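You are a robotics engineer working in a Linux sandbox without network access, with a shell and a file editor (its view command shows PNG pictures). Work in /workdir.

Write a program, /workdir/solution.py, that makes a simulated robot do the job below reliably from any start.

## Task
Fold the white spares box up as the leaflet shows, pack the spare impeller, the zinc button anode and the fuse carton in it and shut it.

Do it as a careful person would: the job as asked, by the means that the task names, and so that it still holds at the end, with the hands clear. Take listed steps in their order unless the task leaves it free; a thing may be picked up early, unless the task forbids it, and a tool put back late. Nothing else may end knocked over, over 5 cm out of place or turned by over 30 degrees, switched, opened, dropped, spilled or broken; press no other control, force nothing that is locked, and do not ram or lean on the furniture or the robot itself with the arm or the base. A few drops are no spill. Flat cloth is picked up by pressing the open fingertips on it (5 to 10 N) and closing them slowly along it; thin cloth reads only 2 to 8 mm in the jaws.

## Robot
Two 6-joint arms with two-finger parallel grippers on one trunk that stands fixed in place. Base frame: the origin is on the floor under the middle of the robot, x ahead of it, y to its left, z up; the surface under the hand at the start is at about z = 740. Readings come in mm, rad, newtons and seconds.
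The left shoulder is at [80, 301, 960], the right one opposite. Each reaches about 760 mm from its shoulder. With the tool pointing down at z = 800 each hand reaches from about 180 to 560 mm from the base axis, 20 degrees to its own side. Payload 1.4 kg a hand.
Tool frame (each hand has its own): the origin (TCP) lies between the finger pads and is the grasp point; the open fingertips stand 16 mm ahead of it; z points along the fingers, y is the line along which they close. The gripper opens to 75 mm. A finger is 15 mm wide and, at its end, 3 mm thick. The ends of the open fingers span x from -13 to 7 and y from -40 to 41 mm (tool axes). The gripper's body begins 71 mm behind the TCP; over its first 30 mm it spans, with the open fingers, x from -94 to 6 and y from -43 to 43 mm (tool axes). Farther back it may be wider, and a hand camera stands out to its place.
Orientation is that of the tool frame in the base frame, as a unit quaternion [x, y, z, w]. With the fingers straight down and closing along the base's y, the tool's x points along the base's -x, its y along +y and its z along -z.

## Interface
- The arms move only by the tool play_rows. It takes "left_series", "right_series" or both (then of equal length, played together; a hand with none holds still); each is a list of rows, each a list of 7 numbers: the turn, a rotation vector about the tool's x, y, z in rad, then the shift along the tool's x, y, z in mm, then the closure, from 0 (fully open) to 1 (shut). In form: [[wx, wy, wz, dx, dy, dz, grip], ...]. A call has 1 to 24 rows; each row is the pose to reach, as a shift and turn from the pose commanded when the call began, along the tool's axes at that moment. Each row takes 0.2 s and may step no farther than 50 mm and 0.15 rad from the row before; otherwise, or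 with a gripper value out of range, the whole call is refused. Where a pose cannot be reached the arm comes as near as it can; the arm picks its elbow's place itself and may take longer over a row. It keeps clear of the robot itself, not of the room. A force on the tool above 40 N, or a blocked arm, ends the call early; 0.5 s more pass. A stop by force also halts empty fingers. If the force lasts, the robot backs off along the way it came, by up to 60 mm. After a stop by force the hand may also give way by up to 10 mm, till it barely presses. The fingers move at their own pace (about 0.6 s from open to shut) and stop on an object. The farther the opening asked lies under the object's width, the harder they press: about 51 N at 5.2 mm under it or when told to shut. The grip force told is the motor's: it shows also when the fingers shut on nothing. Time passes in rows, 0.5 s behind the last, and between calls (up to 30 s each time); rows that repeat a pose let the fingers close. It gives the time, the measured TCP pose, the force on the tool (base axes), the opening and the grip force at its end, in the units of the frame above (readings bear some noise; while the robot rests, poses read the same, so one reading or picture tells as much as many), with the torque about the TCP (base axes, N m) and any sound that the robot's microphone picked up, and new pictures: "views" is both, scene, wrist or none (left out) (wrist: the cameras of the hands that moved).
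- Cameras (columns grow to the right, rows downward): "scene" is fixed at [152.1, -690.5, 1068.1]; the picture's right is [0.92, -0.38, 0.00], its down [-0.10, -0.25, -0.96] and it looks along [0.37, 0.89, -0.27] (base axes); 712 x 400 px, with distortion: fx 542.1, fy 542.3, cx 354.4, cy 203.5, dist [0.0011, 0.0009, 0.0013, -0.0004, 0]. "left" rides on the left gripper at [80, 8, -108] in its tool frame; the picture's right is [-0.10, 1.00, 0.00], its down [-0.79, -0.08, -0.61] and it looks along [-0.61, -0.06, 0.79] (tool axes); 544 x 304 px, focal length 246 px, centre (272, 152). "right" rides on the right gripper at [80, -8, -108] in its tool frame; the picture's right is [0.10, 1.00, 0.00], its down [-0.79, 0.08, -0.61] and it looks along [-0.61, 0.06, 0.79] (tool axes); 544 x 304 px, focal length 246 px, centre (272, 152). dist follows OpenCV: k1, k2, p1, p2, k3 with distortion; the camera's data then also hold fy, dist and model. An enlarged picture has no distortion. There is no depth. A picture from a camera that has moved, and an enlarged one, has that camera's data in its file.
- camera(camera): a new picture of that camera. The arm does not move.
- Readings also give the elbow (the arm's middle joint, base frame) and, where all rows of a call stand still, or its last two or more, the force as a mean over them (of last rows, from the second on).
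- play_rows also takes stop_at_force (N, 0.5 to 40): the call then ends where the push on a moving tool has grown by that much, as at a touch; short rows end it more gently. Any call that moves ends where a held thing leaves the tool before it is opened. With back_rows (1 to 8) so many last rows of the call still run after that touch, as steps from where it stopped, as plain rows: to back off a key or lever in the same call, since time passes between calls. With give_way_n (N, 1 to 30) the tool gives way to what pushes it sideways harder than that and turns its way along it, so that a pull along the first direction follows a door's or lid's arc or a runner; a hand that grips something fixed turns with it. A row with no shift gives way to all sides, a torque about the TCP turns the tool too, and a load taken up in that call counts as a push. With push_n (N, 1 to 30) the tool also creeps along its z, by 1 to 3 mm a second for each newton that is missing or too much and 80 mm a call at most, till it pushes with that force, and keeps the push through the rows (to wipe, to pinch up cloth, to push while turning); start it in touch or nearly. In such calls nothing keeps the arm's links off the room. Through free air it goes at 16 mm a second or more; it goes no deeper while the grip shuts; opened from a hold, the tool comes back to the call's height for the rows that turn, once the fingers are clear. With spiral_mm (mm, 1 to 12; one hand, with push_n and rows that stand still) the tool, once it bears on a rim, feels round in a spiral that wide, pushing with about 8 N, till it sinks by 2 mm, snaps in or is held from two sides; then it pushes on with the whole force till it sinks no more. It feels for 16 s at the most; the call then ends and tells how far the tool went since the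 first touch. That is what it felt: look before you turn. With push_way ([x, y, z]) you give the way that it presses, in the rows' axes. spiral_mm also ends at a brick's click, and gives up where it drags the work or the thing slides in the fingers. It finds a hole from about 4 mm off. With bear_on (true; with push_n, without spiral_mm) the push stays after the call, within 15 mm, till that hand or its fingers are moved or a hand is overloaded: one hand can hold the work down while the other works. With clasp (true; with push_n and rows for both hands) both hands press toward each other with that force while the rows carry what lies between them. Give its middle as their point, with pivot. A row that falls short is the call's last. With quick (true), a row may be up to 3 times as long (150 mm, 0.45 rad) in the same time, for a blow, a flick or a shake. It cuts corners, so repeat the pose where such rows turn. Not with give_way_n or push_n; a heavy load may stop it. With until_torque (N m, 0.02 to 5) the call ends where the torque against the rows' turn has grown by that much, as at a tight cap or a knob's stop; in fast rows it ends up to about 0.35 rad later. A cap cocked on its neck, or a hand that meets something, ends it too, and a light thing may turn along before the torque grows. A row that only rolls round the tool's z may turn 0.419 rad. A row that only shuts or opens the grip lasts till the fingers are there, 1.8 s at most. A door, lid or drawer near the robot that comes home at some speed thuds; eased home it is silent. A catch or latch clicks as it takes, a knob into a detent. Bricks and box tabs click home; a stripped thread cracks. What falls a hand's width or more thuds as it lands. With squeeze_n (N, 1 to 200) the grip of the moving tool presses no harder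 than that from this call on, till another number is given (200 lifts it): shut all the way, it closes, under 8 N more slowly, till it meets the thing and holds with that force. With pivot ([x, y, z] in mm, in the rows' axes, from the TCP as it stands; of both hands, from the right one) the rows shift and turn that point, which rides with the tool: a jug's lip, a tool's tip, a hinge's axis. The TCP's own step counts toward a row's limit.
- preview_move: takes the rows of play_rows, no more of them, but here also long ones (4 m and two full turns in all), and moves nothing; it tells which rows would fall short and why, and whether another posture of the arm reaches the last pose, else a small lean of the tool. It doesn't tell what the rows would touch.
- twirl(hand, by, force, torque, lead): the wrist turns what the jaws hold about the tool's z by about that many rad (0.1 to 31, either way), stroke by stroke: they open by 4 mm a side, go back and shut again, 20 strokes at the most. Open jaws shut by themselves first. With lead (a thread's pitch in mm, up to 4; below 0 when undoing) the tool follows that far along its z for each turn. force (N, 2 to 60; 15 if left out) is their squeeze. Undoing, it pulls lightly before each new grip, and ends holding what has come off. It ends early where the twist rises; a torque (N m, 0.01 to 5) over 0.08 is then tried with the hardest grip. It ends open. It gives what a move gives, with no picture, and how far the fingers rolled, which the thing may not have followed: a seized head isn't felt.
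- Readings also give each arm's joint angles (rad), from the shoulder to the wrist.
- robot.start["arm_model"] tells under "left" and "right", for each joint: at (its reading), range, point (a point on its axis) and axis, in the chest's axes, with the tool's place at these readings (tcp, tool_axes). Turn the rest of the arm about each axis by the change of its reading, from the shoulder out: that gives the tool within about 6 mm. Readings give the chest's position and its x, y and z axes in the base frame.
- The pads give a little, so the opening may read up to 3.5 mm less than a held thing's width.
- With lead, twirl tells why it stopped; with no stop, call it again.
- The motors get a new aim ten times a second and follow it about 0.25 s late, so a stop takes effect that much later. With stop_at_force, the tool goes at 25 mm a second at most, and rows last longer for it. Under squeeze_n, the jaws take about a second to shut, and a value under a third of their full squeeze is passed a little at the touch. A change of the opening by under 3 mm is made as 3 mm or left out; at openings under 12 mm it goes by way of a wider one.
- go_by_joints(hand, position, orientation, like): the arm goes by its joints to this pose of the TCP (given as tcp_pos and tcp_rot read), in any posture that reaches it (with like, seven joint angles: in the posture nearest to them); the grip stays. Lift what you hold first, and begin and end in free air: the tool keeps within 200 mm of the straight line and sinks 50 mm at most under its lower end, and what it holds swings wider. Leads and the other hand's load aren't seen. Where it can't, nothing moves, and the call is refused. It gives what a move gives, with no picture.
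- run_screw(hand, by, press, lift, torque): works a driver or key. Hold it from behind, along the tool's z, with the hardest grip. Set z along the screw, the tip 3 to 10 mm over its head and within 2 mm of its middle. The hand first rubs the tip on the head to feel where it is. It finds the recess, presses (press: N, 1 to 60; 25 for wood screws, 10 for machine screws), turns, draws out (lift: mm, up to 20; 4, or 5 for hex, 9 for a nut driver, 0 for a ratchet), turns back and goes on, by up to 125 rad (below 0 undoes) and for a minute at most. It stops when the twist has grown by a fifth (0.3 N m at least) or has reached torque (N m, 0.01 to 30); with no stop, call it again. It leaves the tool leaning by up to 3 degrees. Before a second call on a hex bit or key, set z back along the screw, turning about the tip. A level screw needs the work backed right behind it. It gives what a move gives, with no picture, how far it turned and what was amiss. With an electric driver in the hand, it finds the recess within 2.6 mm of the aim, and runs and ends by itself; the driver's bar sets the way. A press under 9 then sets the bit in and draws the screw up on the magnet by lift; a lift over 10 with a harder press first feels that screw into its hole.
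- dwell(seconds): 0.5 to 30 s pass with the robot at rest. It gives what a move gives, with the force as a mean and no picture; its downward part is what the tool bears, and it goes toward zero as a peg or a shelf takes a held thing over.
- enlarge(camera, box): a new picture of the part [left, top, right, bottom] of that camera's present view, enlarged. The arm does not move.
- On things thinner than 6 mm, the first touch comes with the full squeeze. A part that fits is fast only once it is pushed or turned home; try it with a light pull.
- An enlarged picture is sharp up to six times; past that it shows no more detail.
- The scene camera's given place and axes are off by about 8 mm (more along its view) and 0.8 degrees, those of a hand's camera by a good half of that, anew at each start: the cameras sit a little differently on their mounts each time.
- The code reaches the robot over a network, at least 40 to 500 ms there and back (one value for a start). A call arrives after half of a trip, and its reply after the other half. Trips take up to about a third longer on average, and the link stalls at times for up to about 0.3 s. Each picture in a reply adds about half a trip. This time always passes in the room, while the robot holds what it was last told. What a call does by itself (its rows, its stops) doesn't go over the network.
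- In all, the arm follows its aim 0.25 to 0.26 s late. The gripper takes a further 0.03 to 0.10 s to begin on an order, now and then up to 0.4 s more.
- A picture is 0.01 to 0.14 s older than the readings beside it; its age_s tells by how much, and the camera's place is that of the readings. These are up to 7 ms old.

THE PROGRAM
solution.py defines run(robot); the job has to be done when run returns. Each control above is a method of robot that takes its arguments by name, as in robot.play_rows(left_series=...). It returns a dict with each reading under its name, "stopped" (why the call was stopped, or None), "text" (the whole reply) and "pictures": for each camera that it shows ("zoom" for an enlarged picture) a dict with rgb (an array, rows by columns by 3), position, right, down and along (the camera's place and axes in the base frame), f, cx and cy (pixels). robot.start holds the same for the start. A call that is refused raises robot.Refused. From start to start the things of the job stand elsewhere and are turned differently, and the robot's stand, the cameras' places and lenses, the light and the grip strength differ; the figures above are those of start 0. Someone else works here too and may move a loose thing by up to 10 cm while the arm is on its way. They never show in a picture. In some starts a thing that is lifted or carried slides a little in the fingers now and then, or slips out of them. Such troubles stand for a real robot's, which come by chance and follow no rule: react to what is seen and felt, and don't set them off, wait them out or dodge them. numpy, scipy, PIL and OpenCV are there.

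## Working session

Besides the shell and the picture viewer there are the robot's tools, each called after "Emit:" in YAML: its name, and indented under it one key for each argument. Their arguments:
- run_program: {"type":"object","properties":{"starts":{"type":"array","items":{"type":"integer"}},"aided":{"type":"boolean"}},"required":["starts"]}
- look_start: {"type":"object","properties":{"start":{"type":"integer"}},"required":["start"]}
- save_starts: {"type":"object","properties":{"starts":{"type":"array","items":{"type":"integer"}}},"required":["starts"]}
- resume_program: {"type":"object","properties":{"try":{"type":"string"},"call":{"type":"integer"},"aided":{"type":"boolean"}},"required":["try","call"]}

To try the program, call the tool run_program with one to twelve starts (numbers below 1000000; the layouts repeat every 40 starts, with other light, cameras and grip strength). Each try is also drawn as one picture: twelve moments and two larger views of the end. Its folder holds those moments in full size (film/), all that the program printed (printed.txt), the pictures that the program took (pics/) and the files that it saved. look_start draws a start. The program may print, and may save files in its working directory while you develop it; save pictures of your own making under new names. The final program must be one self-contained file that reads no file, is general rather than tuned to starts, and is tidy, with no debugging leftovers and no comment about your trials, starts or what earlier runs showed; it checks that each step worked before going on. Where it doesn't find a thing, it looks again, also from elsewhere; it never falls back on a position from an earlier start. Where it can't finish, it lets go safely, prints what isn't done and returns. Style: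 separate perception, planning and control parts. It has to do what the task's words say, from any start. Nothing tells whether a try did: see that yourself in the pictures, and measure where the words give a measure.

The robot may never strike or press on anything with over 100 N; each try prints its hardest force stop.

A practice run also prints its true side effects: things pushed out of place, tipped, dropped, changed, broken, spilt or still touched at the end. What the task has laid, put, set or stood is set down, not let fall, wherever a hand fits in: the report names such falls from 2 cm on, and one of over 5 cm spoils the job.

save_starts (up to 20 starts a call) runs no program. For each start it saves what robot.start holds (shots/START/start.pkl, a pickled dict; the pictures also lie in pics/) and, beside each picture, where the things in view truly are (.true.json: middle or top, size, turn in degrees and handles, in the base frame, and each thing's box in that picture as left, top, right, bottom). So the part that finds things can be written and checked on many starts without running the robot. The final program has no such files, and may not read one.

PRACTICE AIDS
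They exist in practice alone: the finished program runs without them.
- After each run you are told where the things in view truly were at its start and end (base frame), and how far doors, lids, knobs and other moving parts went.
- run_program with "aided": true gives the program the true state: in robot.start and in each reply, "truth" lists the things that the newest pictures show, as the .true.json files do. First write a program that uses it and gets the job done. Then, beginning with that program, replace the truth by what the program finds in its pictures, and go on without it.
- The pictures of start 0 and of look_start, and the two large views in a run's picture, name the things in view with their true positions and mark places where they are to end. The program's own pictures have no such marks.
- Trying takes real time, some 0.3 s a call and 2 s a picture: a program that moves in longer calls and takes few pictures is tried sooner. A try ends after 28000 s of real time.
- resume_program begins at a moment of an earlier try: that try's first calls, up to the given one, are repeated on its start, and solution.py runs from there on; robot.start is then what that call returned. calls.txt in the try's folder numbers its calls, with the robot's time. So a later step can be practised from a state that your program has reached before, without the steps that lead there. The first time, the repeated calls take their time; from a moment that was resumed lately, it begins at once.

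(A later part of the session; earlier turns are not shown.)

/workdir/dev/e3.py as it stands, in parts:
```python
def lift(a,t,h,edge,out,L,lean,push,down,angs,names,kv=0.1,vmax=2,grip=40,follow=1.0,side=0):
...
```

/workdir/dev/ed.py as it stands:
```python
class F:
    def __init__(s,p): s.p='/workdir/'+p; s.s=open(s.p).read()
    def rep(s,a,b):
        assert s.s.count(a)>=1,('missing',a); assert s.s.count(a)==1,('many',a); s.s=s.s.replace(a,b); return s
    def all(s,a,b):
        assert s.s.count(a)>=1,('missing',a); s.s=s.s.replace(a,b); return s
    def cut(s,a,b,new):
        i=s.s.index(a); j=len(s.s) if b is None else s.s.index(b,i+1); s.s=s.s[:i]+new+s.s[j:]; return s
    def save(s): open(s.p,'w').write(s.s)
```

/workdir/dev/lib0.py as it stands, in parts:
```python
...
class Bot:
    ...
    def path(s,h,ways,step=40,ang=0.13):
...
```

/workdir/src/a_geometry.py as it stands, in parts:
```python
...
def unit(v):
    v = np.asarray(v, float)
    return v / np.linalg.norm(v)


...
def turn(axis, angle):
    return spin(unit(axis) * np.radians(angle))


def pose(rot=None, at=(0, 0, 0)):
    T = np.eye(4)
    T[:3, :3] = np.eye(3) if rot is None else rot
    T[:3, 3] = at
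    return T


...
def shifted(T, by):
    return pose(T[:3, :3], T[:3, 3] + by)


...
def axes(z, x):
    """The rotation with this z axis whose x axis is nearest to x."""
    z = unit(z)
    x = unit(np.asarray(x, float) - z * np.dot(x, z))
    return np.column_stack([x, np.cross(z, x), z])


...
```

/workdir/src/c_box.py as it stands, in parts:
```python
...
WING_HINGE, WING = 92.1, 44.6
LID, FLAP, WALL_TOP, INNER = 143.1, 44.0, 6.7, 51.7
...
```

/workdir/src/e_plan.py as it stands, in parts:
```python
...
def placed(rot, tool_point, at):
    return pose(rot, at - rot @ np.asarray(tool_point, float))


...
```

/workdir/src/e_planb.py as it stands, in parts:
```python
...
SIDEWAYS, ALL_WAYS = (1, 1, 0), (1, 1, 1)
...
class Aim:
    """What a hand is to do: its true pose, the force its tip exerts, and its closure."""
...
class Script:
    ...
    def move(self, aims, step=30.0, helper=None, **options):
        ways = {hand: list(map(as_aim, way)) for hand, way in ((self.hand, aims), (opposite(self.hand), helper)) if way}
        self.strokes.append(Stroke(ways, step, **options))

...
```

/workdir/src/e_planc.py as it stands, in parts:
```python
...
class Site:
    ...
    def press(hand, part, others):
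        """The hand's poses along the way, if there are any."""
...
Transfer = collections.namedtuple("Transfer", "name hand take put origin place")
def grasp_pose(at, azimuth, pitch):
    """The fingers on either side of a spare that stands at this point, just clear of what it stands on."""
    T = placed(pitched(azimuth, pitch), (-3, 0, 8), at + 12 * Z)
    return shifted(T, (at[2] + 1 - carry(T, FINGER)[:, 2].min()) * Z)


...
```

```bash
cd /workdir && sed -n 1,30p src/c_box.py; sed -n 55,80p src/d_see.py; sed -n 86,95p src/e_planb.py; sed -n 155,165p src/e_planc.py; sed -n 205,216p src/e_planc.py
```

```text
# =============================================================================
# Model of the box
# =============================================================================

# The box frame has its origin on the table under the middle of the floor; y points to the lid.
CARD = 3.0
HALF_X, HALF_Y, WALL = 96.5, 76.5, 53.0
EAR_HINGE, EAR = 73.2, 59.5
WING_HINGE, WING = 92.1, 44.6
LID, FLAP, WALL_TOP, INNER = 143.1, 44.0, 6.7, 51.7


def symmetric(half):
    return half + [(-x, y) for x, y in half[::-1]]


def mirrored(outline, sx, sy=1):
    outline = [(sx * x, sy * y) for x, y in outline]
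    return outline if sx * sy > 0 else outline[::-1]


def make_panels():
    """name: (parent, point of the crease, its axis, outline anticlockwise), all in the flat blank."""
    panels = {
        "floor": (None, None, None, symmetric([(96.5, -76.5), (96.5, 76.5)])),
        "front": ("floor", (0, -76.5), -X, symmetric([(97.8, -129.5), (97.8, -84), (96.5, -76.5)])),
        "top": ("front", (0, -129.5), -X, symmetric([(93.2, -136.2), (93.5, -129.5)])),
        "inner": ("top", (0, -136.2), -X, symmetric([(36, -188), (37.5, -191), (68.5, -191), (70, -188),
                                                    (90.5, -188), (93.2, -136.2)])),
        "back": ("floor", (0, 76.5), X, symmetric([(96.5, 76.5), (96.5, 129.6)])),
    def clear(self, points):
        """Which of the points are in the picture and not behind the robot."""
        return self.shows(points) & (sample(self.hidden, self.project(points)[0]) == 0)

    def shows_table(self, points):
        """Which of these points of the table are near the camera and have enough table in view around them for a spare to show."""
        around = points[:, None] + drum(40, 40, 0)[:24:3]
        plain = self.shows(around) & (sample(self.blind, self.project(around)[0]) == 0)
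        return plain.all(1) & (np.linalg.norm(points - self.pose[:3, 3], axis=1) < 430)

    def on_level(self, pixels, z):
        """The points at height z that these pixels show."""
        u = (np.asarray(pixels, float) - self.centre) / self.focal
        rays = np.concatenate([u, np.ones_like(u[..., :1])], -1) @ self.pose[:3, :3].T
        return self.pose[:3, 3] + rays * (z - self.pose[2, 3]) / rays[..., 2:]


def sample(image, pixels):
    pixels = np.asarray(pixels, np.float32)
    flat = pixels.reshape(-1, pixels.shape[-2], 2)
    out = cv2.remap(image, flat[..., 0], flat[..., 1], cv2.INTER_LINEAR, borderMode=cv2.BORDER_REPLICATE)
    return out.reshape(pixels.shape[:-1] + image.shape[2:])


def balanced(rgb):
    """The picture without its colour cast: what is brightest in it is taken to be white."""
        normal = box.panel(ear, **{side: angle, ear: max(bend, least)})[:3, 2]
        z = unit(prefer - normal * (prefer @ normal))
        point = carry(box.panel(ear, **{side: angle, ear: bend}), (sign * 128, -119, CARD / 2))
        arm = point - carry(box.place, (sign * HALF_X, 0, CARD / 2))
        arm -= v * (arm @ v)
        return Aim(placed(axes(z, box.far * np.cross(normal, z)), (0, 0, 6), point), torque * turn(sign * v, -10) @ np.cross(sign * v, arm) / (arm @ arm))

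    script, start = Script(box.front_hand, {side: 77.0, ear: 0.0}, {ear: 35.0}), at_edge(EAR + 9, 0, 8)
    begin, bent = box.angles[side], box.angles[ear]
    if bent > BENT_EAR:
        if second:
            scripts = Script(box.front_hand), Script(box.lid_hand), Script(box.lid_hand)
            for script, way in zip(scripts, (first, second)):
                script.reach(shifted(way[0], 12 * Z), SHUT, 15)
            for script, aims, step, insist in (
                    (scripts[1], lambda way: [way[0], Aim(way[0], -force * Z)], 5, None),
                    (scripts[1], lambda way: [Aim(B, force * (0.35 * unit(B[:3, 3] - A[:3, 3] + 1e-3 * Z) - Z)) for A, B in zip(way, way[1:])], 9, SIDEWAYS),
                    (scripts[2], lambda way: [Aim(way[-1], -force * Z)] * 2 + [way[-1], shifted(way[-1], 25 * Z)], 8, None)):
                script.move(aims(second), step, aims(first), insist=insist)
            return scripts, blend(box.place, target, 0.87 * part)
    return (), box.place
            return [(yaw + flip + a, abs(a)) for flip in (0, 180) for a in skews]

        at = place[:3, 3]
        take = easiest(at, lined_up(yaw_of(place), (0, 12, -12, 24, -24)) if name == "carton" else any_way(at), OPENING, before_taking)
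        put = take and easiest(target, any_way(target) if along is None else
                               lined_up(azimuth_of(along), [0] if name == "carton" else (0, 20, -20)), SPARES[name].width + 10, before_putting)
        if put:
            found.append((max(0.5 * pitch, -2 * pitch) + take[0] + put[0], Transfer(name, hand, grasp_pose(at, take[1], pitch), grasp_pose(target, put[1], pitch),
                                                                   place, pose(turn(Z, put[1]), target))))
    return min(found, key=lambda f: f[0])[1] if found else None
```

```bash
cd /workdir && cat > /tmp/t1.py <<'EOF'
import sys; sys.path.insert(0,'dev')
from ed import F
F('src/c_box.py').rep("WING_HINGE, WING = 92.1, 44.6\nLID, FLAP, WALL_TOP, INNER = 143.1, 44.0, 6.7, 51.7","WING_HINGE = 92.1\nLID, WALL_TOP, INNER = 143.1, 6.7, 51.7").save()
F('src/d_see.py').rep('''
    def on_level(self, pixels, z):
        """The points at height z that these pixels show."""
        u = (np.asarray(pixels, float) - self.centre) / self.focal
        rays = np.concatenate([u, np.ones_like(u[..., :1])], -1) @ self.pose[:3, :3].T
        return self.pose[:3, 3] + rays * (z - self.pose[2, 3]) / rays[..., 2:]
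''','').save()
F('src/e_planb.py').rep('''        return Aim(placed(axes(z, box.far * np.cross(normal, z)), (0, 0, 6), point), torque * turn(sign * v, -10) @ np.cross(sign * v, arm) / (arm @ arm))
''','''        force = torque * turn(sign * v, -10) @ np.cross(sign * v, arm) / (arm @ arm)
        return Aim(placed(axes(z, box.far * np.cross(normal, z)), (0, 0, 6), point), force)
''').save()
F('src/e_planc.py').rep('''            found.append((max(0.5 * pitch, -2 * pitch) + take[0] + put[0], Transfer(name, hand, grasp_pose(at, take[1], pitch), grasp_pose(target, put[1], pitch),
                                                                   place, pose(turn(Z, put[1]), target))))
''','''            poses = grasp_pose(at, take[1], pitch), grasp_pose(target, put[1], pitch), place, pose(turn(Z, put[1]), target)
            found.append((max(0.5 * pitch, -2 * pitch) + take[0] + put[0], Transfer(name, hand, *poses)))
''').rep('''            for script, aims, step, insist in (
                    (scripts[1], lambda way: [way[0], Aim(way[0], -force * Z)], 5, None),
                    (scripts[1], lambda way: [Aim(B, force * (0.35 * unit(B[:3, 3] - A[:3, 3] + 1e-3 * Z) - Z)) for A, B in zip(way, way[1:])], 9, SIDEWAYS),
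                    (scripts[2], lambda way: [Aim(way[-1], -force * Z)] * 2 + [way[-1], shifted(way[-1], 25 * Z)], 8, None)):
                script.move(aims(second), step, aims(first), insist=insist)
''','''            scripts[1].move(press(second), 5, press(first))
            scripts[1].move(slide(second), 9, slide(first), insist=SIDEWAYS)
            scripts[2].move(lift(second), 8, lift(first))
''').save()
EOF
python3 /tmp/t1.py; sed -n 1,175p src/e_planc.py; grep -n "def move" -A16 src/e_plan.py
```

```text
# ----- The order of the steps, and where the box has to lie for them ----------

# holder: the arguments of hold_floor, or None for a grip on the front wall; plan(box, earlier tries) gives a script.
Step = collections.namedtuple("Step", "what site holder plan ranges")


def procedure(box):
    """The leaflet's steps; each is done when the creases' angles are within these ranges."""
    front, lid, signs = box.front_hand, box.lid_hand, (box.far, -box.far)
    steps = [Step("raise the sides", "tray", (lid, 35, 35, 22), lambda box, again, s=s: raise_side(box, s, 4 + again),
                  {"side" + ends(s): (35, 120), "front ear" + ends(s): (-40, BENT_EAR)}) for s in signs]
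    steps += [Step("raise the sides", "tray", (lid, 55, 41, 22), lambda box, again, s=s: press_side(box, s),
                   {"side" + ends(s): (81, 120)}) for s in signs]
    steps += [Step(f"fold the {end} ears in", "tray", (holder, 115, 35, 18),
                   lambda box, again, end=end, s=s: fold_ear(box, end, s, 34 + 8 * again), {f"{end} ear{ends(s)}": (70, 120)})
              for end, holder in (("front", lid), ("back", front)) for s in signs]
    steps += [Step("raise the front wall", "tray", (lid, 58, 41, 22), lambda box, again: raise_front(box, 4 + again / 2), {"front": (25, 120)}),
              Step("lock the inner wall", "tray", (lid, 58, 41, 22), lambda box, again: roll_over(box), {"top": (80, 100), "inner": (80, 100)}),
              Step("raise the back wall and the lid", "lid", None, lambda box, again: raise_lid(box), {"back": (24, 100)})]
    steps += [Step("fold the wings", "wing" + ends(s), None, lambda box, again, s=s: fold_wing(box, s), {"wing" + ends(s): (80, 120)})
              for s in signs[::-1]]
    return steps + [Step("fold the flap", "flap", None, lambda box, again: fold_flap(box), {"flap": (55, 120)})]


def holding(box, holder):
    return hold_front(box) if holder is None else hold_floor(box, *holder)


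def pose_room(box, model, T, width):
    """The room (mm) that a working pose leaves to the arm's limits, the robot's beam and the leaflet."""
    room = box.clearances(model.hand, T, width, {})
    return min(4 * (np.degrees(model.joints_for(T)[1]) - 1.5), room["beam"], room["leaflet"])


class Site:
    """Rates the places of the box for a group of scripts, by the room (mm) that the tightest pose leaves."""

    AMPLE = 24.0

    def __init__(self, box, models):
        self.box, self.models, self.poses, self.body = box, models, [], np.zeros((0, 3))

    def add(self, rehearsal, script):
        back = inverse(rehearsal.place)
        for hand, T, width in script.poses():
            if not self.poses or np.max(gap(back @ T, self.poses[-1][1])) > 8:
                self.poses.append((hand, back @ T, width))
        self.body = np.vstack([self.body, *box_hulls(np.eye(4), rehearsal.angles)])

    def rate(self, place, to_beat=-np.inf):
        box = self.box
        floor = carry(place, [(*corner, 0) for corner in PANELS["floor"][3]])
        worst = min(self.AMPLE, 0.5 * (box.table.inset(floor).min() + 45), leaflet_distance(box.leaflet, carry(place, self.body)).min())
        for k, (hand, T, width) in enumerate(self.poses):
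            if worst <= to_beat:
                self.poses.insert(0, self.poses.pop(max(k - 1, 0)))
                break
            worst = min(worst, pose_room(box, self.models[hand], place @ T, width))
        return worst

    def choose(self, near):
        """Settle on the best place; of equally good ones, on the nearest to this one."""
        side, square = np.sign(near[0, 0]), 90 - 90 * np.sign(near[0, 0])
        grid = [on_table(x, -side * y, square + yaw) for x in range(330, 471, 14) for y in range(-80, 181, 20) for yaw in range(-24, 25, 6)]
        self.place, self.score = near, -np.inf

        def consider(places):
            for place in places:
                score = self.rate(place, self.score + 0.3)
                if score > self.score + 0.3:
                    self.place, self.score = place, score

        consider(sorted(grid, key=lambda place: np.dot(gap(place, near), (1, 3))))
        for step in (8, 4, 4, 2):
            consider([on_table(*(np.r_[self.place[:2, 3], yaw_of(self.place)] + step * np.array(move) * (1, 1, 0.4)))
                      for move in itertools.product((0, -1, 1), repeat=3)])
        return self.place

    def will_do(self, place, earlier_tries):
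        return self.rate(place) > min(self.score - 3, 6) - 1.5 * earlier_tries

    def allows(self, script):
        """Whether a script has room enough where the box lies now."""
        return all(pose_room(self.box, self.models[hand], T, width) > min(self.score - 8, 2) for hand, T, width in script.poses())

    def footprint(self):
        """The points near the table that the box and the hands take up."""
        points = np.vstack([self.body, *(carry(T, np.vstack(hand_points(width))[::5]) for _, T, width in self.poses)])
        return carry(self.place, points[points[:, 2] < 40])


def plan_sites(box, models):
    """Rehearse the whole job and find a place for each group of steps."""
    rehearsal = copy.copy(box)
    rehearsal.angles, sites = dict(box.angles), collections.defaultdict(lambda: Site(box, models))

    def rehearse(site, script):
        sites[site].add(rehearsal, script)
        rehearsal.angles.update(script.result)

    for step in procedure(box):
        rehearse(step.site, holding(rehearsal, step.holder))
        rehearse(step.site, step.plan(rehearsal, 0))
        if "inner" in step.ranges:
            rehearse(step.site, press_wall_top(rehearsal))
    for plan in (stop_in_front, crease_lid, straddle_lid, leave_stop, tuck_flap, onto_lid):
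        rehearse("shut", plan(rehearsal))
    place = box.place
    for site in sites.values():
        place = site.choose(place)
    return dict(sites)


def pitched(azimuth, pitch):
    """A tool pointing down, with its camera toward the azimuth and its top leant that way."""
    return turn(Z, azimuth) @ turn(Y, pitch) @ axes(-Z, X)


def slack(box, model, T, width, other=None, touching=()):
    """The least room that a pose near the table leaves, beyond the margins."""
    room = np.degrees(model.joints_for(T)[1])
    if room < 2:
        return 4 * (room - 2) - 20
    panels = {name: (P, 0.0) for name, P in panel_poses(box.place, box.angles).items() if name not in touching}
    found = box.clearances(model.hand, T, width, panels, other)
    return min(4 * (room - 2), *(c + 8 * (name in panels or name == "spares") for name, c in found.items() if name != "table"))


def drag(box, models, target, force=12.0):
    """Scripts in which both hands press on flat card and slide it toward the target (if they can), and where it should get to."""
    spots = {box.front_hand: (("front", 103), ("inner", 160), ("floor", 45), ("floor", -10)),
             box.lid_hand: (("lid", -205), ("back", -103), ("floor", -45), ("lid", -250))}
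    flat = [name for name, P in panel_poses(box.place, box.angles).items() if P[2, 2] > 0.998]
    travel = np.linalg.norm(carry(target, BLANK_RIM[0]) - carry(box.place, BLANK_RIM[0]), axis=1).max()

    def press(hand, part, others):
        """The hand's poses along the way, if there are any."""
        options = itertools.product(range(4), (0, -55, 55), (0, 15, 28, 40), (0, 45, -45, 90, -90))
        for k, u, pitch, azimuth in sorted(options, key=lambda o: np.abs(o) @ (20, 0.2, 0.5, 0.1)):
            panel, v = spots[hand][k]
            point = carry(inverse(box.place), box.spot(u, v, CARD))
            points = np.array([carry(blend(box.place, target, s), point) for s in np.linspace(0, part, 4 + int(part * travel / 6))])
            rot = pitched(azimuth_of(arm_base(hand) - points.mean(0)) + azimuth, pitch)
            way = [placed(rot, (6 * (pitch > 0), 0, 16), p) for p in points]
            if panel in flat and box.table.inset(points).min() > 15 and all(
                    slack(box, models[hand], way[i], 0, others and (others[i], 0), flat) > 0 for i in (0, -1, len(way) // 2)):
                return way
        return None

    for part in min(1.15, 230 / travel) * np.array([1, 0.6, 0.3]):
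        first = press(box.front_hand, part, None)
        second = first and press(box.lid_hand, part, first)
        if second:
            scripts = Script(box.front_hand), Script(box.lid_hand), Script(box.lid_hand)
            for script, way in zip(scripts, (first, second)):
                script.reach(shifted(way[0], 12 * Z), SHUT, 15)
            scripts[1].move(press(second), 5, press(first))
            scripts[1].move(slide(second), 9, slide(first), insist=SIDEWAYS)
            scripts[2].move(lift(second), 8, lift(first))
            return scripts, blend(box.place, target, 0.87 * part)
    return (), box.place


# ----- Carrying the spares ------------------------------------------------------

HOVER, LIFT = 65.0, 35.0
Transfer = collections.namedtuple("Transfer", "name hand take put origin place")


def grasp_pose(at, azimuth, pitch):
    """The fingers on either side of a spare that stands at this point, just clear of what it stands on."""
    T = placed(pitched(azimuth, pitch), (-3, 0, 8), at + 12 * Z)
    return shifted(T, (at[2] + 1 - carry(T, FINGER)[:, 2].min()) * Z)
```

```bash
cd /workdir && cat > /tmp/t2.py <<'EOF'
import sys; sys.path.insert(0,'dev')
from ed import F
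F('src/e_planc.py').rep("    def press(hand, part, others):","    def find_way(hand, part, others):").rep('''    for part in min(1.15, 230 / travel) * np.array([1, 0.6, 0.3]):
        first = press(box.front_hand, part, None)
        second = first and press(box.lid_hand, part, first)
''','''    def press(way):
        return [way[0], Aim(way[0], -force * Z)]

    def slide(way):
        return [Aim(B, force * (0.35 * unit(B[:3, 3] - A[:3, 3] + 1e-3 * Z) - Z)) for A, B in zip(way, way[1:])]

    def lift(way):
        return [Aim(way[-1], -force * Z)] * 2 + [way[-1], shifted(way[-1], 25 * Z)]

    for part in min(1.15, 230 / travel) * np.array([1, 0.6, 0.3]):
        first = find_way(box.front_hand, part, None)
        second = first and find_way(box.lid_hand, part, first)
''').save()
EOF
python3 /tmp/t2.py; sed -n 1,120p src/e_plan.py
```

```text
# =============================================================================
# Planning
# =============================================================================

BEAM = (np.array([-100.0, -440.0, 795.0]), np.array([165.0, 440.0, 860.0]))
SHOULDER = 80.0  # the radius of a ball that holds an arm's first joints
PARK = {hand: np.array([SIDE[hand] * 0.9, 0.0, 1.6, 1.4, 0.0, 0.0]) for hand in HANDS}


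def make_finger():
    points = []
    for z in (16, 12, 8, 3, -3, -10, -17, -24, -32, -40, -48, -58):
        far = np.interp(-z, [-16, 0, 21, 32, 41, 47], [-6, -19, -40, -56, -75, -95])
        thick = np.interp(-z, [-16, 10, 50], [3, 6, 22.5])
        points += [(x, y, z) for x in np.linspace(far, 6.5, int((6.5 - far) / 9) + 2) for y in (0, thick)]
    return np.array(points)


FINGER = make_finger()
PALM_PARTS = [box_surface((-95, -44, -100), (7, 44, -60), 14), box_surface((-76, -32, -190), (-12, 32, -100), 22),
              box_surface((66, -21, -129), (94, 21, -101), 14), box_surface((-12, -8, -135), (66, 8, -115), 16)]
PALM = np.vstack(PALM_PARTS)


def hand_points(width):
    """Points on the fingers and on the rest of the hand, in the tool's axes."""
    finger = FINGER + (0, width / 2, 0)
    return np.vstack([finger, finger * (1, -1, 1)]), PALM


# Balls that fill the arm: (link, distance along it, distance off it on the outside of the bend, radius).
ARM_BALLS = np.array([(0, 87, 0, 50), (0, 140, 0, 45), (0, 200, 0, 45), (0, 263, 0, 60), (1, 60, 20, 40), (1, 105, 26, 36), (1, 150, 26, 36),
                      (1, 200, 16, 42), (1, 254, 0, 51), (2, 35, -6, 41), (2, 75, 7, 38), (2, 72, 40, 36), (2, 72, 66, 37)])


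def arm_balls(hand, T):
    """Centres and radii of the balls that fill the arm behind the hand."""
    q = solve_arm(hand, T)[0]
    joints, link = arm_chain(hand, q)[0], ARM_BALLS[:, 0]
    along = np.diff(joints, axis=0) / np.array([[UPPER_ARM], [FOREARM], [WRIST]])
    off = np.cross(along, (-np.sin(q[0]), np.cos(q[0]), 0))
    return joints[link] + ARM_BALLS[:, 1:2] * along[link] + ARM_BALLS[:, 2:3] * off[link], ARM_BALLS[:, 3]


def robot_hulls(hands, camera):
    """Point sets whose hulls cover what a camera can see of the robot."""
    ball = box_surface((-1, -1, -1), (1, 1, 1), 1)
    ball /= np.linalg.norm(ball, axis=1)[:, None]
    hulls = [box_surface(*BEAM, 40)]
    for hand, (T, width) in hands.items():
        finger = FINGER + (0, width / 2, 0)
        parts = [part * (1, side, 1) for side in (1, -1) for part in (finger[finger[:, 2] >= -10], finger[finger[:, 2] <= -10])]
        parts.append(box_surface((-95, -width / 2 - 27, -80), (4, width / 2 + 27, -52), 14))
        hulls += [carry(T, part) for part in parts + PALM_PARTS[:1 if hand == camera else 4]]
        if hand != camera:
            balls = [arm_base(hand) - 100 * Z + 60 * ball] + [centre + (radius + 8) * ball for centre, radius in zip(*arm_balls(hand, T))]
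            hulls += [np.vstack(pair) for pair in zip(balls, balls[1:])]
    return hulls


def hands_apart(poses, widths):
    """The least distance between the two arms."""
    clouds = []
    for hand in HANDS:
        points = carry(poses[hand], np.vstack(hand_points(widths[hand]))[::3])
        centres, radii = arm_balls(hand, poses[hand])
        clouds.append((np.vstack([points, centres]), np.r_[np.zeros(len(points)), radii]))
    (a, ra), (b, rb) = clouds
    return float((cdist(a, b) - ra[:, None] - rb).min())


MARGIN = {"beam": 24.0, "table": 10.0, "leaflet": 18.0, "spares": 10.0, "arm": 40.0}


def spare_distance(name, place, points):
    points, hull = carry(inverse(place), points), SPARES[name].hull
    if name == "carton":
        return box_distance(points, hull.min(0), hull.max(0))
    return np.maximum(np.linalg.norm(points[:, :2], axis=1) - SPARES[name].radius, points[:, 2] - hull[:, 2].max())


def placed(rot, tool_point, at):
    return pose(rot, at - rot @ np.asarray(tool_point, float))


def backed(T, by):
    return shifted(T, -by * T[:3, 2])


def ends(sign):
    return "+" if sign > 0 else "-"


class Layout:
    """Where the box and the things around it are, and the poses that follow from that."""

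    def __init__(self, place):
        self.angles, self.leaflet, self.table = dict.fromkeys(CREASES, 0.0), None, None
        self.spares, self.load, self.locked = {}, dict.fromkeys(HANDS, np.zeros((0, 3))), ()
        self.otherwise = {}  # the other angles that the creases worked since the last look may have
        self.packed = set()
        self.set_place(place)

    def set_place(self, place):
        """u points away from the robot across the box, v from the lid to the front wall."""
        self.spares.update({name: place @ inverse(self.place) @ self.spares[name] for name in self.packed})
        self.place, self.far = place, int(np.sign(place[0, 0]))
        self.u, self.v = self.far * place[:3, 0], -place[:3, 1]
        self.front_hand, self.lid_hand = HANDS if self.v[1] > 0 else HANDS[::-1]

    def spot(self, u, v, z):
        return self.place[:3, 3] + u * self.u + v * self.v + z * Z

    def tilt(self, camera, lean_u=0.0, lean_v=0.0):
        """A tool pointing down with its camera to that side, its top then leant along u and v."""
        return turn(np.cross(Z, self.v), lean_v) @ turn(np.cross(Z, self.u), lean_u) @ axes(-Z, camera)

    def panel(self, name, **changes):
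```

```bash
cd /workdir && cat src/g_job.py | sed -n 1,330p
```

```text
Hold = collections.namedtuple("Hold", "holder hand place")


class Worker(Layout):
    """Moves the hands among the things, and keeps its idea of them up to date."""

    def __init__(self, arms):
        super().__init__(on_table(400, 0, 0))
        self.arms, self.models = arms, arms.model
        self.palettes, self.leads = {}, {name: [] for name in SPARES}
        self.held, self.busy, self.seen = None, set(), False

    # ----- Moving

    def travel(self, hand, q, grip=None):
        """Take a hand through free air to these joint angles."""
        arms, other = self.arms, opposite(hand)
        grip = arms.grip[hand] if grip is None else grip
        width = max(arms.width(hand), OPENING * (1 - grip))
        arms.swing(hand, self.route(self.models[hand], arms.wanted[hand], q, width, arms.hands()[other]), grip)
        if gap(arms.at(hand), arms.goal(hand))[0] > 30:
            raise Hitch(f"the {hand} hand is held up on its way")

    def go_to(self, hand, T, grip=None):
        self.travel(hand, self.models[hand].joints_for(T)[0], grip)
        self.arms.settle(hand)

    def park(self, hand):
        if np.abs(self.arms.wanted[hand] - PARK[hand]).max() > 0.01:
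            self.travel(hand, PARK[hand])

    def make_way(self, hand, poses):
        """Park the other hand if it is idle and near any of these poses."""
        other = opposite(hand)
        at, width = self.arms.hands()[other]
        if other not in self.busy and any(hands_apart({hand: T, other: at}, {hand: OPENING, other: width}) < 90 for T in poses):
            self.park(other)

    def perform(self, script):
        arms, hand = self.arms, script.hand
        if all(h == hand for h, _, _ in script.poses()):
            self.make_way(hand, [T for _, T, _ in script.poses()][::3])
        before = {**{name: self.angles[name] for name in script.result}, **script.mishap, **self.otherwise}
        self.seen, self.otherwise = False, {**script.result, **script.mishap, **self.otherwise}
        extra = dict.fromkeys(HANDS, NO_PUSH)
        for stroke in script.strokes:
            if stroke.free:
                self.go_to(hand, stroke.ways[hand][0].T, stroke.ways[hand][0].grip)
            elif stroke.ways:
                ways = {h: [Aim(aim.T, aim.push + extra[h], aim.grip) for aim in way] for h, way in stroke.ways.items()}
                arms.move(ways, stroke.step, **({"squeeze_n": stroke.squeeze} if stroke.squeeze else {}))
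            if stroke.insist:
                arms.catch_up(stroke.ways, stroke.insist)
                extra = {h: arms.push[h] - way[-1].push for h, way in stroke.ways.items()}
            if stroke.reads and not stroke.reads[0] <= arms.width(hand) <= stroke.reads[1]:
                raise Hitch(f"the {hand} jaws read {arms.width(hand):.1f} mm where they should hold card")
            if stroke.hold:
                arms.wait(stroke.hold)
        self.angles.update(script.result)
        self.otherwise = before

    def back_off(self, hand):
        """Let go of whatever the hand has and draw it back."""
        arms = self.arms
        T = arms.at(hand)
        grip = closure(arms.width(hand) + 22) if 0.3 < arms.width(hand) < 60 else arms.grip[hand]
        away = [backed(T, 45), shifted(T, 45 * Z)]
        away = max(away, key=lambda A: min(0, self.models[hand].joints_for(A)[1], self.clearances(hand, A, OPENING, {})["beam"]))
        try:
            arms.move({hand: [T, Aim(T, grip=grip), T, T, away]}, 10)
        except Hitch as hitch:
            print("While drawing back:", hitch)
        self.busy.discard(hand)
        if self.held and self.held.hand == hand:
            self.held = None

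    def hold(self, holder):
        script = holding(self, holder)
        self.held = Hold(holder, script.hand, self.place)
        self.perform(script)
        self.busy.add(script.hand)
        self.arms.ease(script.hand)

    def let_go(self):
        if self.held:
            holder, hand, _ = self.held
            T = self.arms.goal(hand)
            way = [T, shifted(T, 10 * Z)] if holder else [T, Aim(T, grip=closure(26)), T, T, shifted(T, 50 * Z)]
            self.arms.move({hand: way}, 10)
            self.busy.discard(hand)
            self.held = None

    # ----- Looking

    def photograph(self, camera):
        picture = self.arms.picture(camera)
        picture.classes = self.palettes[camera].classes(picture)
        for hand in HANDS:
            if len(self.load[hand]):
                picture.hidden = picture.hidden | picture.covered([carry(self.arms.at(hand), self.load[hand])], 4)
        picture.blind = self.blind(picture)
        return picture

    def box_picture(self, hand):
        picture = self.photograph(hand)
        picture.hidden = picture.hidden | self.behind_spares(picture)
        picture.blind = picture.blind | picture.hidden
        return picture

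    def look(self, hands, subject=(), doubt=1.0):
        """Bring the box's place and creases up to date, with an eye to the subject's creases."""
        arms, pictures, fit = self.arms, [], None
        expected, otherwise = dict(self.angles), {**self.angles, **self.otherwise}
        for hand in (list(hands) * 4)[:4]:
            if opposite(hand) not in self.busy:
                self.park(opposite(hand))
            q = self.box_view(self.models[hand], arms.hands(), subject, pictures)
            if q is None:
                continue
            self.travel(hand, q, OPEN)
            pictures.insert(0, self.box_picture(hand))
            fit = locate_box(pictures, self.place, expected, otherwise, self.loose())
            if fit.misfit() < 2 * GOOD_FIT:
                self.set_place(fit.shape.place)
                self.angles = dict(fit.shape.angles)
            if fit.misfit() < GOOD_FIT and Doubt(fit.shape, subject, self.loose(), pictures).left().max() < doubt:
                break
        if fit is None or fit.misfit() > 2 * GOOD_FIT:
            self.angles = expected
            raise Hitch("the box is not to be made out")
        self.seen, self.otherwise = True, {}

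    def see_spares(self, picture, expected=None):
        """Take in the spares that a picture shows well, and return their names; one just seen need not show its colour."""
        masked, found = picture.blind | picture.covered(box_hulls(self.place, self.angles), 3), []
        for name in ("carton", "impeller", "anode"):
            spot = None if name in self.packed else spot_spares(picture, masked).get(name)
            guesses = [(spot[1], 0.55)] if spot and spot[0] > 0.6 and gap(spot[1], picture.pose)[0] < 450 else []
            for guess, enough in guesses + ([(self.spares[name], 0.7)] if name == expected else []):
                filled, place = fit_spare(picture, masked, name, guess)
                if filled > enough and picture.clear(carry(place, 1.15 * SPARES[name].hull)).all():
                    self.spares[name] = place
                    found.append(name)
                    break
            if name in self.spares:
                masked = masked | picture.covered([carry(self.spares[name], SPARES[name].hull)], 2)
        return found

    def view(self, target, distance):
        """Point the camera of a free hand at the target; returns that hand, or None."""
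        for hand in sorted(set(HANDS) - self.busy, key=lambda h: np.linalg.norm(target - arm_base(h))):
            other = opposite(hand)
            beside_it = self.arms.hands()[other] if other in self.busy else (forward(other, PARK[other]), OPENING)
            q = self.plain_view(self.models[hand], target, distance, beside_it)
            if q is not None:
                self.make_way(hand, [self.models[hand].tool(q)])
                self.travel(hand, q, OPEN)
                return hand
        return None

    def find_spare(self, name):
        """Look at a spare from close by: where it was last seen, where it seemed to be, then wherever the table has shown least."""
        likely = [self.spares[name][:3, 3]] if name in self.spares else self.leads[name][:3]
        points = self.open_table()
        away, looks = np.linalg.norm(points - (likely + [self.place[:3, 3]])[0], axis=1), np.zeros(len(points))
        while likely or looks.min() < 2:
            k = np.argmin(away + 300 * looks + 1e4 * (looks >= 2))
            target, distance = (likely.pop(0), 280) if likely else (points[k], 350 - 80 * looks[k])
            shown = np.linalg.norm(points - target, axis=1) < 60
            if hand := self.view(target, distance):
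                picture = self.photograph(hand)
                shown |= picture.shows_table(points)
                if name in self.see_spares(picture):
                    at = self.spares[name][:3, 3]
                    if np.linalg.norm(at - target) < 60 or not (hand := self.view(at, 280)) or name in self.see_spares(self.photograph(hand)):
                        return self.spares[name]
            looks += shown
        raise Trouble(f"the {name} is not to be found")


# =============================================================================
# The job
# =============================================================================

class Job(Worker):
    def __init__(self, arms):
        super().__init__(arms)
        self.calibration, self.bench, self.sites, self.site = None, None, {}, None

    # ----- Getting to know the place

    def first_sight(self, again):
        """Find the flat blank, and return the scene camera's picture."""
        arms, self.calibration = self.arms, Calibration(self.models)
        self.leaflet = on_table(520, 0, 0)
        for hand in HANDS:
            self.park(hand)
        scene = arms.picture("scene")
        found = None if again % 2 else find_blank(scene, Picture(arms.robot.start["pictures"]["scene"], "scene"))
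        for y in (150, -150, 0, 300, -300):
            if not found and (hand := self.view(np.array([400.0, y, TABLE]), 380)):
                found = find_blank(arms.picture(hand))
        if not found:
            raise Hitch("the flat box is not to be found")
        self.set_place(found[0])
        self.leaflet = on_table(max(480, carry(self.place, BLANK_RIM[0])[:, 0].max() - 30), self.place[1, 3], 0)
        self.calibration.new_place(self.place)
        return scene

    def calibrate(self, hand, count):
        """Fit the arm's model to views of the flat blank, and return the pictures."""
        calibration, pictures, sighted = self.calibration, [], 0
        self.park(opposite(hand))
        for q in itertools.islice(self.blank_views(self.models[hand], len(calibration.guesses)), 2 * count + 4):
            self.travel(hand, q, OPEN)
            picture, known = self.arms.picture(hand), len(calibration.sightings[hand]) > 2
            sighting = (known and sight_blank(picture, self.place, 14)) or sight_blank(picture, self.place, 40)
            if not sighting:
                continue
            seen_at = picture.pose @ inverse(sighting[0])
            if known and np.linalg.norm((seen_at - self.place)[:2, 3]) > 15:
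                calibration.new_place(seen_at)
                pictures = []
            calibration.add(hand, picture.joints, *sighting)
            pictures, sighted = pictures + [picture], sighted + 1
            if sighted == count:
                calibration.fingertips[hand] = find_fingertips(pictures, self.models[hand].mount) or calibration.fingertips.get(hand)
            calibration.solve(2)
            self.set_place(calibration.place())
            if sighted == count:
                return pictures
        raise Hitch(f"the {hand} camera cannot make out the flat box")

    def survey(self, again):
        """Calibrate the arms, and find the table, the leaflet and the spares."""
        arms, pictures = self.arms, {"scene": [self.first_sight(again)]}
        for hand in HANDS:
            pictures[hand] = self.calibrate(hand, 6)
            for picture in pictures[hand]:
                arms.situate(picture)
            self.palettes[hand] = Palette(pictures[hand], self.place)
            for x, y in ((150, 580), (350, 450), (580, 380), (560, 60), (300, 120)):
                q = self.plain_view(self.models[hand], np.array([x, y * SIDE[hand], TABLE]), 340, arms.hands()[opposite(hand)])
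                if q is not None:
                    self.travel(hand, q)
                    pictures[hand].append(arms.picture(hand))
        fit = locate_camera(pictures["scene"][0], self.place, 14)
        if fit and pictures["scene"][0].clear(carry(self.place, BLANK_RIM[0])).mean() > 0.3:
            arms.scene_pose = pictures["scene"][0].pose = fit[0]
            self.palettes["scene"] = Palette(pictures["scene"], self.place)
        pictures = [picture for camera in self.palettes for picture in pictures[camera]]
        self.bench = Bench(self.place)
        for picture in pictures:
            arms.situate(picture)
            picture.classes = self.palettes[picture.camera].classes(picture)
            self.bench.add(picture)
        self.table, leaflet = self.bench.outline(), self.bench.leaflet()
        self.leaflet = self.leaflet if leaflet is None else leaflet
        spots = [spot_spares(p, self.blind(p) | p.covered(box_hulls(self.place, self.angles), 3)) for p in pictures]
        for name in SPARES:
            for _, place in sorted((spot[name] for spot in spots if name in spot), key=lambda spot: -spot[0]):
                if all(np.linalg.norm(place[:3, 3] - lead) > 60 for lead in self.leads[name]):
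                    self.leads[name].append(place[:3, 3])
        for name in ("carton", "impeller", "anode"):
            self.find_spare(name)
        self.sites = plan_sites(self, self.models)

    def clear_the_way(self):
        """Set aside the spares that lie where the card will slide or the hands will work."""
        path = [carry(blend(self.place, self.sites["tray"].place, s), BLANK_RIM[0][::2]) for s in np.linspace(0, 1.05, 12)]
        taken = np.vstack(path + [site.footprint() for site in self.sites.values()])
        for _ in range(8):
            blocking = [name for name, at in self.spares.items()
                        if spare_distance(name, at, taken * (1, 1, 0) + TABLE * Z).min() < min(22, spare_distance(name, at, path[0]).min() - 3)]
            if not blocking:
                return
            self.set_aside(blocking[0], taken)
        raise Trouble("the spares cannot be set aside")

    def lay_out(self):
        """Slide the flat blank to where both hands can work on it, and calibrate the arms there."""
        self.clear_the_way()
        self.look([self.front_hand])
        self.bring("tray")
        self.calibration.new_place(self.place)
        for hand in (self.front_hand, self.lid_hand):
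            self.calibrate(hand, 7)

    # ----- Folding

    def bring(self, name):
        """Move the box to the place for a group of steps."""
        site, arms, hand = self.sites[name], self.arms, self.front_hand
        for again in range(8):
            if site.will_do(self.place, again):
                self.site = name
                return
            if name == "tray":
                self.let_go()
                scripts, reached = drag(self, self.models, site.place)
                if not scripts:
                    continue
                for script in scripts:
                    self.perform(script)
                self.set_place(reached)
            else:
                if not self.held or self.held.holder:
                    self.let_go()
                    self.hold(None)
                self.park(self.lid_hand)
                T = site.place @ inverse(self.place) @ arms.goal(hand)
                arms.move({hand: [arms.goal(hand), T, T, Aim(T, -8 * Z)]}, 10)
                self.set_place(site.place)
                self.held = Hold(None, hand, self.place)
            self.look([self.lid_hand if self.held else hand])
        raise Trouble("the box cannot be brought within reach")

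    def recover(self):
        """Get both hands empty and off the box after a hitch, and see how it is now."""
        slipped = self.put_back()
        for hand in sorted(HANDS, key=lambda h: bool(self.held) and h == self.held.hand):
            if self.arms.at(hand)[2, 3] < TABLE + 220:
                self.back_off(hand)
        self.held, self.busy, self.seen = None, set(), False
        if self.table:
            self.look(HANDS, list(self.otherwise))
        if slipped:
            self.find_spare(slipped)
```

```bash
cd /workdir && cat src/g_job.py | sed -n 330,630p
```

```text
            self.find_spare(slipped)

    def persist(self, action, tries=6):
        """Do action(earlier tries) until it goes without a hitch."""
        for again in range(tries):
            try:
                if again:
                    self.recover()
                return action(again)
            except Hitch as hitch:
                print("A try failed, as", hitch)
        raise Trouble("all tries have failed")

    def get_ready(self, step, subject):
        """Have the box in its place for a step, held, and seen as it is now."""
        worker = opposite(holding(self, step.holder).hand)
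        if self.site != step.site:
            self.bring(step.site)
        for _ in range(4):
            if not self.held or self.held.holder != step.holder:
                self.let_go()
                self.hold(step.holder)
            if not self.seen:
                self.look([worker], subject)
            if gap(self.place, self.held.place)[0] < 12:
                return
            self.let_go()
        raise Hitch("the box does not stay where it is held")

    def prepare(self, step, again, subject):
        """Get ready for a step and return its script; a box that has strayed out of easy reach is brought back first."""
        if not self.sites[step.site].allows(holding(self, step.holder)):
            self.site = None
        self.get_ready(step, subject)
        if not self.sites[step.site].allows(step.plan(self, again)):
            self.site = None
            self.get_ready(step, subject)
        return step.plan(self, again)

    def fold(self, step, again):
        def folded():
            return all(low <= self.angles[name] <= high for name, (low, high) in step.ranges.items())

        if again and folded():
            return
        script = self.prepare(step, again, step.ranges)
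        self.perform(script)
        self.look([script.hand], step.ranges)
        if not folded():
            self.otherwise = {**script.result, **script.mishap}
            raise Hitch("the card does not stay folded")

    def close_wall(self):
        """Squeeze the double wall shut right down to its foot, and return how far off the hand that leaves."""
        arms, hand = self.arms, self.front_hand
        for _ in range(5):
            self.perform(squeeze_wall(self))
            lag = (arms.at(hand) - arms.goal(hand))[:3, 3]
            if lag[2] < 3 and arms.width(hand) < DOUBLE_WALL[1]:
                break
        if not DOUBLE_WALL[0] < arms.width(hand) < DOUBLE_WALL[1] + 4:
            raise Hitch("the inner wall does not fold down")
        return lag

    def lock_wall(self, step, again):
        """Roll the inner wall into the box and work at it until both of its tabs have clicked home."""
        arms, script = self.arms, self.prepare(step, again, ["front"])
        if arms.clicks < 2:
            self.perform(script)
            lag = self.close_wall()
            for force in (20, 22, 25, 27, 27):
                if arms.clicks < 2:
                    self.perform(rub_wall_down(self, force))
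                if arms.clicks < 2 and arms.width(script.hand) > DOUBLE_WALL[1]:
                    lag = self.close_wall()
            self.perform(leave_wall(self))
            self.set_place(shifted(self.place, (lag @ self.v) * self.v))
            self.otherwise = {}
        self.perform(press_wall_top(self))
        if arms.clicks < 2:
            self.otherwise = {"front": 50.0, "top": 45.0, "inner": 30.0}
            raise Hitch("the inner wall's tabs do not click home")
        self.locked = [name for name in CREASES if name.startswith(("front", "top", "inner", "side"))]
        self.angles.update(dict.fromkeys(self.locked, 90.0))
        self.otherwise = {}

    # ----- Packing

    def grasp(self, name, plan):
        """Pick a spare up as planned by plan(place); returns the transfer, or None if there is no way."""
        arms, spare = self.arms, SPARES[name]
        self.find_spare(name)
        for _ in range(5):
            place = self.spares.pop(name)
            transfer, self.spares[name] = plan(place), place
            if transfer is None:
                return None
            hand = transfer.hand
            self.make_way(hand, [transfer.take, transfer.put, shifted(transfer.put, 150 * Z)])
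            self.go_to(hand, before_taking(transfer.take), OPEN)
            picture = self.photograph(hand)
            transfer = name in self.see_spares(picture, name) and followed(transfer, self.spares[name], picture.pose)
            if not transfer:
                self.find_spare(name)
            elif self.models[hand].joints_for(transfer.take)[1] > 0.005:
                break
            else:
                self.spares[name] = transfer.origin
        else:
            raise Hitch(f"the {name} does not show clearly")
        T, place = transfer.take, transfer.origin
        arms.move({hand: [before_taking(T), backed(T, 28)]}, 15)
        shift = along_sight(picture.pose, place[:3, 3] + 10 * Z, self.feel_table(hand, T))
        T, place = shifted(T, shift), shifted(place, shift)
        if np.linalg.norm(shift[:2]) > 3:
            arms.move({hand: [shifted(T, 4 * Z - shift * SIDEWAYS)]}, 8)
            self.feel_table(hand, T)
        low = (T, -2 * Z) if name == "anode" else (shifted(T, 2 * Z), NO_PUSH)  # the anode is a dome with a low rim
        arms.move({hand: [Aim(*low)] + [Aim(*low, SHUT)] * 6}, squeeze_n=spare.squeeze)
        transfer = transfer._replace(take=T, origin=place)
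        del self.spares[name]
        arms.carried, self.load[hand] = transfer, carry(inverse(T) @ place, box_surface(spare.hull.min(0), spare.hull.max(0), 20))
        if not self.holds_spare():
            arms.move({hand: [shifted(T, 5 * Z)] * 6})
        self.check_grip()
        arms.move({hand: [shifted(T, LIFT * Z)]}, 10)
        self.check_grip()
        return transfer

    def feel_table(self, hand, T):
        """Set the fingertips down in this pose, and return how much higher than that they come to rest."""
        self.arms.move({hand: [shifted(T, 5 * Z)] * 2 + [Aim(T, -3 * Z)] * 3}, 8)
        rise = self.arms.at(hand)[2, 3] - T[2, 3]
        if rise > 13:
            raise Hitch("the fingers do not get down to the table")
        return max(rise, -5.0)

    def holds_spare(self):
        return abs(self.arms.width(self.arms.carried.hand) - SPARES[self.arms.carried.name].width) < 7

    def check_grip(self):
        if not self.holds_spare():
            raise Hitch(f"the {self.arms.carried.name} is not in the jaws")

    def leave_spare(self, place):
        carried, self.arms.carried = self.arms.carried, None
        self.spares[carried.name], self.load[carried.hand] = place, np.zeros((0, 3))

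    def carry_to(self, T):
        """Take the carried spare to this pose, keeping it low over the table for as long as there is room."""
        arms, hand = self.arms, self.arms.carried.hand
        way = self.level_way(self.models[hand], arms.goal(hand), T, arms.width(hand), arms.hands()[opposite(hand)])
        if way:
            arms.move({hand: way})
        self.go_to(hand, T)

    def set_down(self, T, place):
        """Lower the carried spare till it stands, and let go."""
        arms, hand = self.arms, self.arms.carried.hand
        arms.move({hand: [shifted(T, 15 * Z), shifted(T, 3 * Z), Aim(T, -2 * Z), Aim(T, -2 * Z)]}, 10)
        self.check_grip()
        self.leave_spare(place)
        T = shifted(T, 2 * Z)
        arms.move({hand: [Aim(T, grip=closure(arms.width(hand) + 10)), T, T, shifted(T, (HOVER + 10) * Z)]}, 12)

    def put_back(self):
        """Return a carried spare to where it was taken; if it has slipped out, take it to be below the hand and return its name."""
        carried = self.arms.carried
        if carried and self.holds_spare():
            self.carry_to(shifted(carried.take, LIFT * Z))
            self.set_down(carried.take, carried.origin)
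        elif carried:
            self.leave_spare(on_table(*self.arms.at(carried.hand)[:2, 3], 0))
            return carried.name
        return None

    def set_aside(self, name, taken):
        """Carry a spare to a free spot of the table that is easy to reach."""
        def plan(place):
            spots = free_spots(self, self.bench, name, place, taken)
            ways = (plan_transfer(self, self.models, name, place, spot) for spot in [*spots[:4], *spots[4::1 + len(spots) // 12]])
            return next(filter(None, ways), None)

        transfer = self.grasp(name, plan)
        if transfer is None:
            raise Trouble(f"the {name} is out of reach")
        self.carry_to(shifted(transfer.put, LIFT * Z))
        self.set_down(transfer.put, transfer.place)

    def pack(self, name):
        (u, v), along = SPARES[name].slot, self.u if name == "carton" else self.v
        self.bring("shut")
        self.let_go()
        for _ in range(3):
            transfer = self.grasp(name, lambda place: plan_transfer(self, self.models, name, place, self.spot(u, v, CARD), along))
            if transfer:
                break
            self.set_aside(name, self.sites["shut"].footprint())
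        else:
            raise Hitch(f"no hand can take the {name} into the box")
        hand = transfer.hand
        self.carry_to(before_putting(transfer.put))
        fit = locate_box([self.box_picture(hand)], self.place, self.angles, self.angles, self.loose())
        if fit.misfit() < 2 * GOOD_FIT and gap(fit.shape.place, self.place)[0] > 15:
            self.set_place(fit.shape.place)
            raise Hitch("the box has been moved")
        self.set_down(transfer.put, transfer.place)
        self.packed.add(name)
        self.look([hand])

    # ----- Shutting

    def shut(self):
        arms, sprung = self.arms, {"back": 50.0, "lid": 45.0, "flap": 72.0}
        self.bring("shut")
        self.let_go()
        self.look([self.lid_hand], ("back", "lid", "flap"), 0.85)
        if self.angles["back"] + self.angles["lid"] < 168:
            self.perform(stop_in_front(self))
            self.busy.add(self.front_hand)
            try:
                if self.angles["back"] + self.angles["lid"] < 80:
                    self.perform(crease_lid(self))
                self.perform(straddle_lid(self))
                self.busy.add(self.lid_hand)
                self.perform(leave_stop(self))
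                self.tuck()
            except Hitch:
                self.angles.update(sprung)
                raise
        else:
            self.go_to(self.front_hand, shifted(press_lid(self, 0).T, 40 * Z), SHUT)
        self.press_lid_home()
        arms.wait(HOLD_TIME)
        self.otherwise = sprung
        self.look(HANDS, ["lid"])
        if self.angles["back"] + self.angles["lid"] < 175 or self.angles["back"] < 80:
            raise Hitch("the lid does not stay shut")

    def tuck(self):
        """Get the flap behind the inner wall; if it lands on the wall instead, the lid keeps its hand from coming down."""
        arms, hand = self.arms, self.lid_hand
        for more in (0, 1.5, 3):
            self.perform(tuck_flap(self, more))
            if arms.at(hand)[2, 3] < arms.goal(hand)[2, 3] + 3.5:
                return self.perform(onto_lid(self))
        raise Hitch("the flap does not go into the box")

    def press_lid_home(self):
        """Press the lid down gently until it is level, and lift the hands off it."""
        arms, hand, T = self.arms, self.front_hand, press_lid(self, 0).T
        arms.move({hand: [shifted(T, 8 * Z), press_lid(self, 1.5), press_lid(self, 1.5)]}, 3)
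        for force in np.arange(2, 12, 0.7):
            if arms.at(hand)[2, 3] < T[2, 3] + 0.5:
                break
            arms.move({hand: [press_lid(self, force)] * 3})
        if self.lid_hand in self.busy:
            A = arms.goal(self.lid_hand)
            arms.move({self.lid_hand: [shifted(A, 3 * (Z - self.v)), shifted(A, 60 * Z - 10 * self.v)]}, 6)
        arms.wait(HOLD_TIME)
        arms.move({hand: [T, shifted(T, 20 * Z), shifted(T, 60 * Z)]}, 6)
        self.busy.clear()
        self.angles.update(back=88.0, lid=92.0, flap=88.0)

    def stages(self):
        """What there is to do, in order: (description, action that is told the number of earlier tries)."""
        yield "look over the table", self.survey
        yield "lay the flat box within reach", lambda again: self.lay_out()
        for step in procedure(self):
            yield step.what, functools.partial(self.lock_wall if "inner" in step.ranges else self.fold, step)
        for name in SPARES:
            yield f"pack the {name}", lambda again, name=name: name in self.packed or self.pack(name)
        yield "shut the box", lambda again: self.shut()

    def withdraw(self):
        """Leave the hands empty and clear of everything."""
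        for _ in range(3):
            try:
                self.put_back()
                for hand in HANDS:
                    if self.arms.at(hand)[2, 3] < TABLE + 120:
                        self.back_off(hand)
                for hand in HANDS:
                    self.park(hand)
                return
            except (Hitch, self.arms.robot.Refused) as hitch:
                print("While withdrawing:", hitch)


def run(robot):
    job = Job(Arms(robot))
    stages = job.stages()
    for what, action in stages:
        try:
            job.persist(action)
        except (Trouble, robot.Refused) as trouble:
            print(f"Stopped, as {trouble}. Not done:", "; ".join(dict.fromkeys([what] + [later for later, _ in stages])))
            break
    job.withdraw()
```

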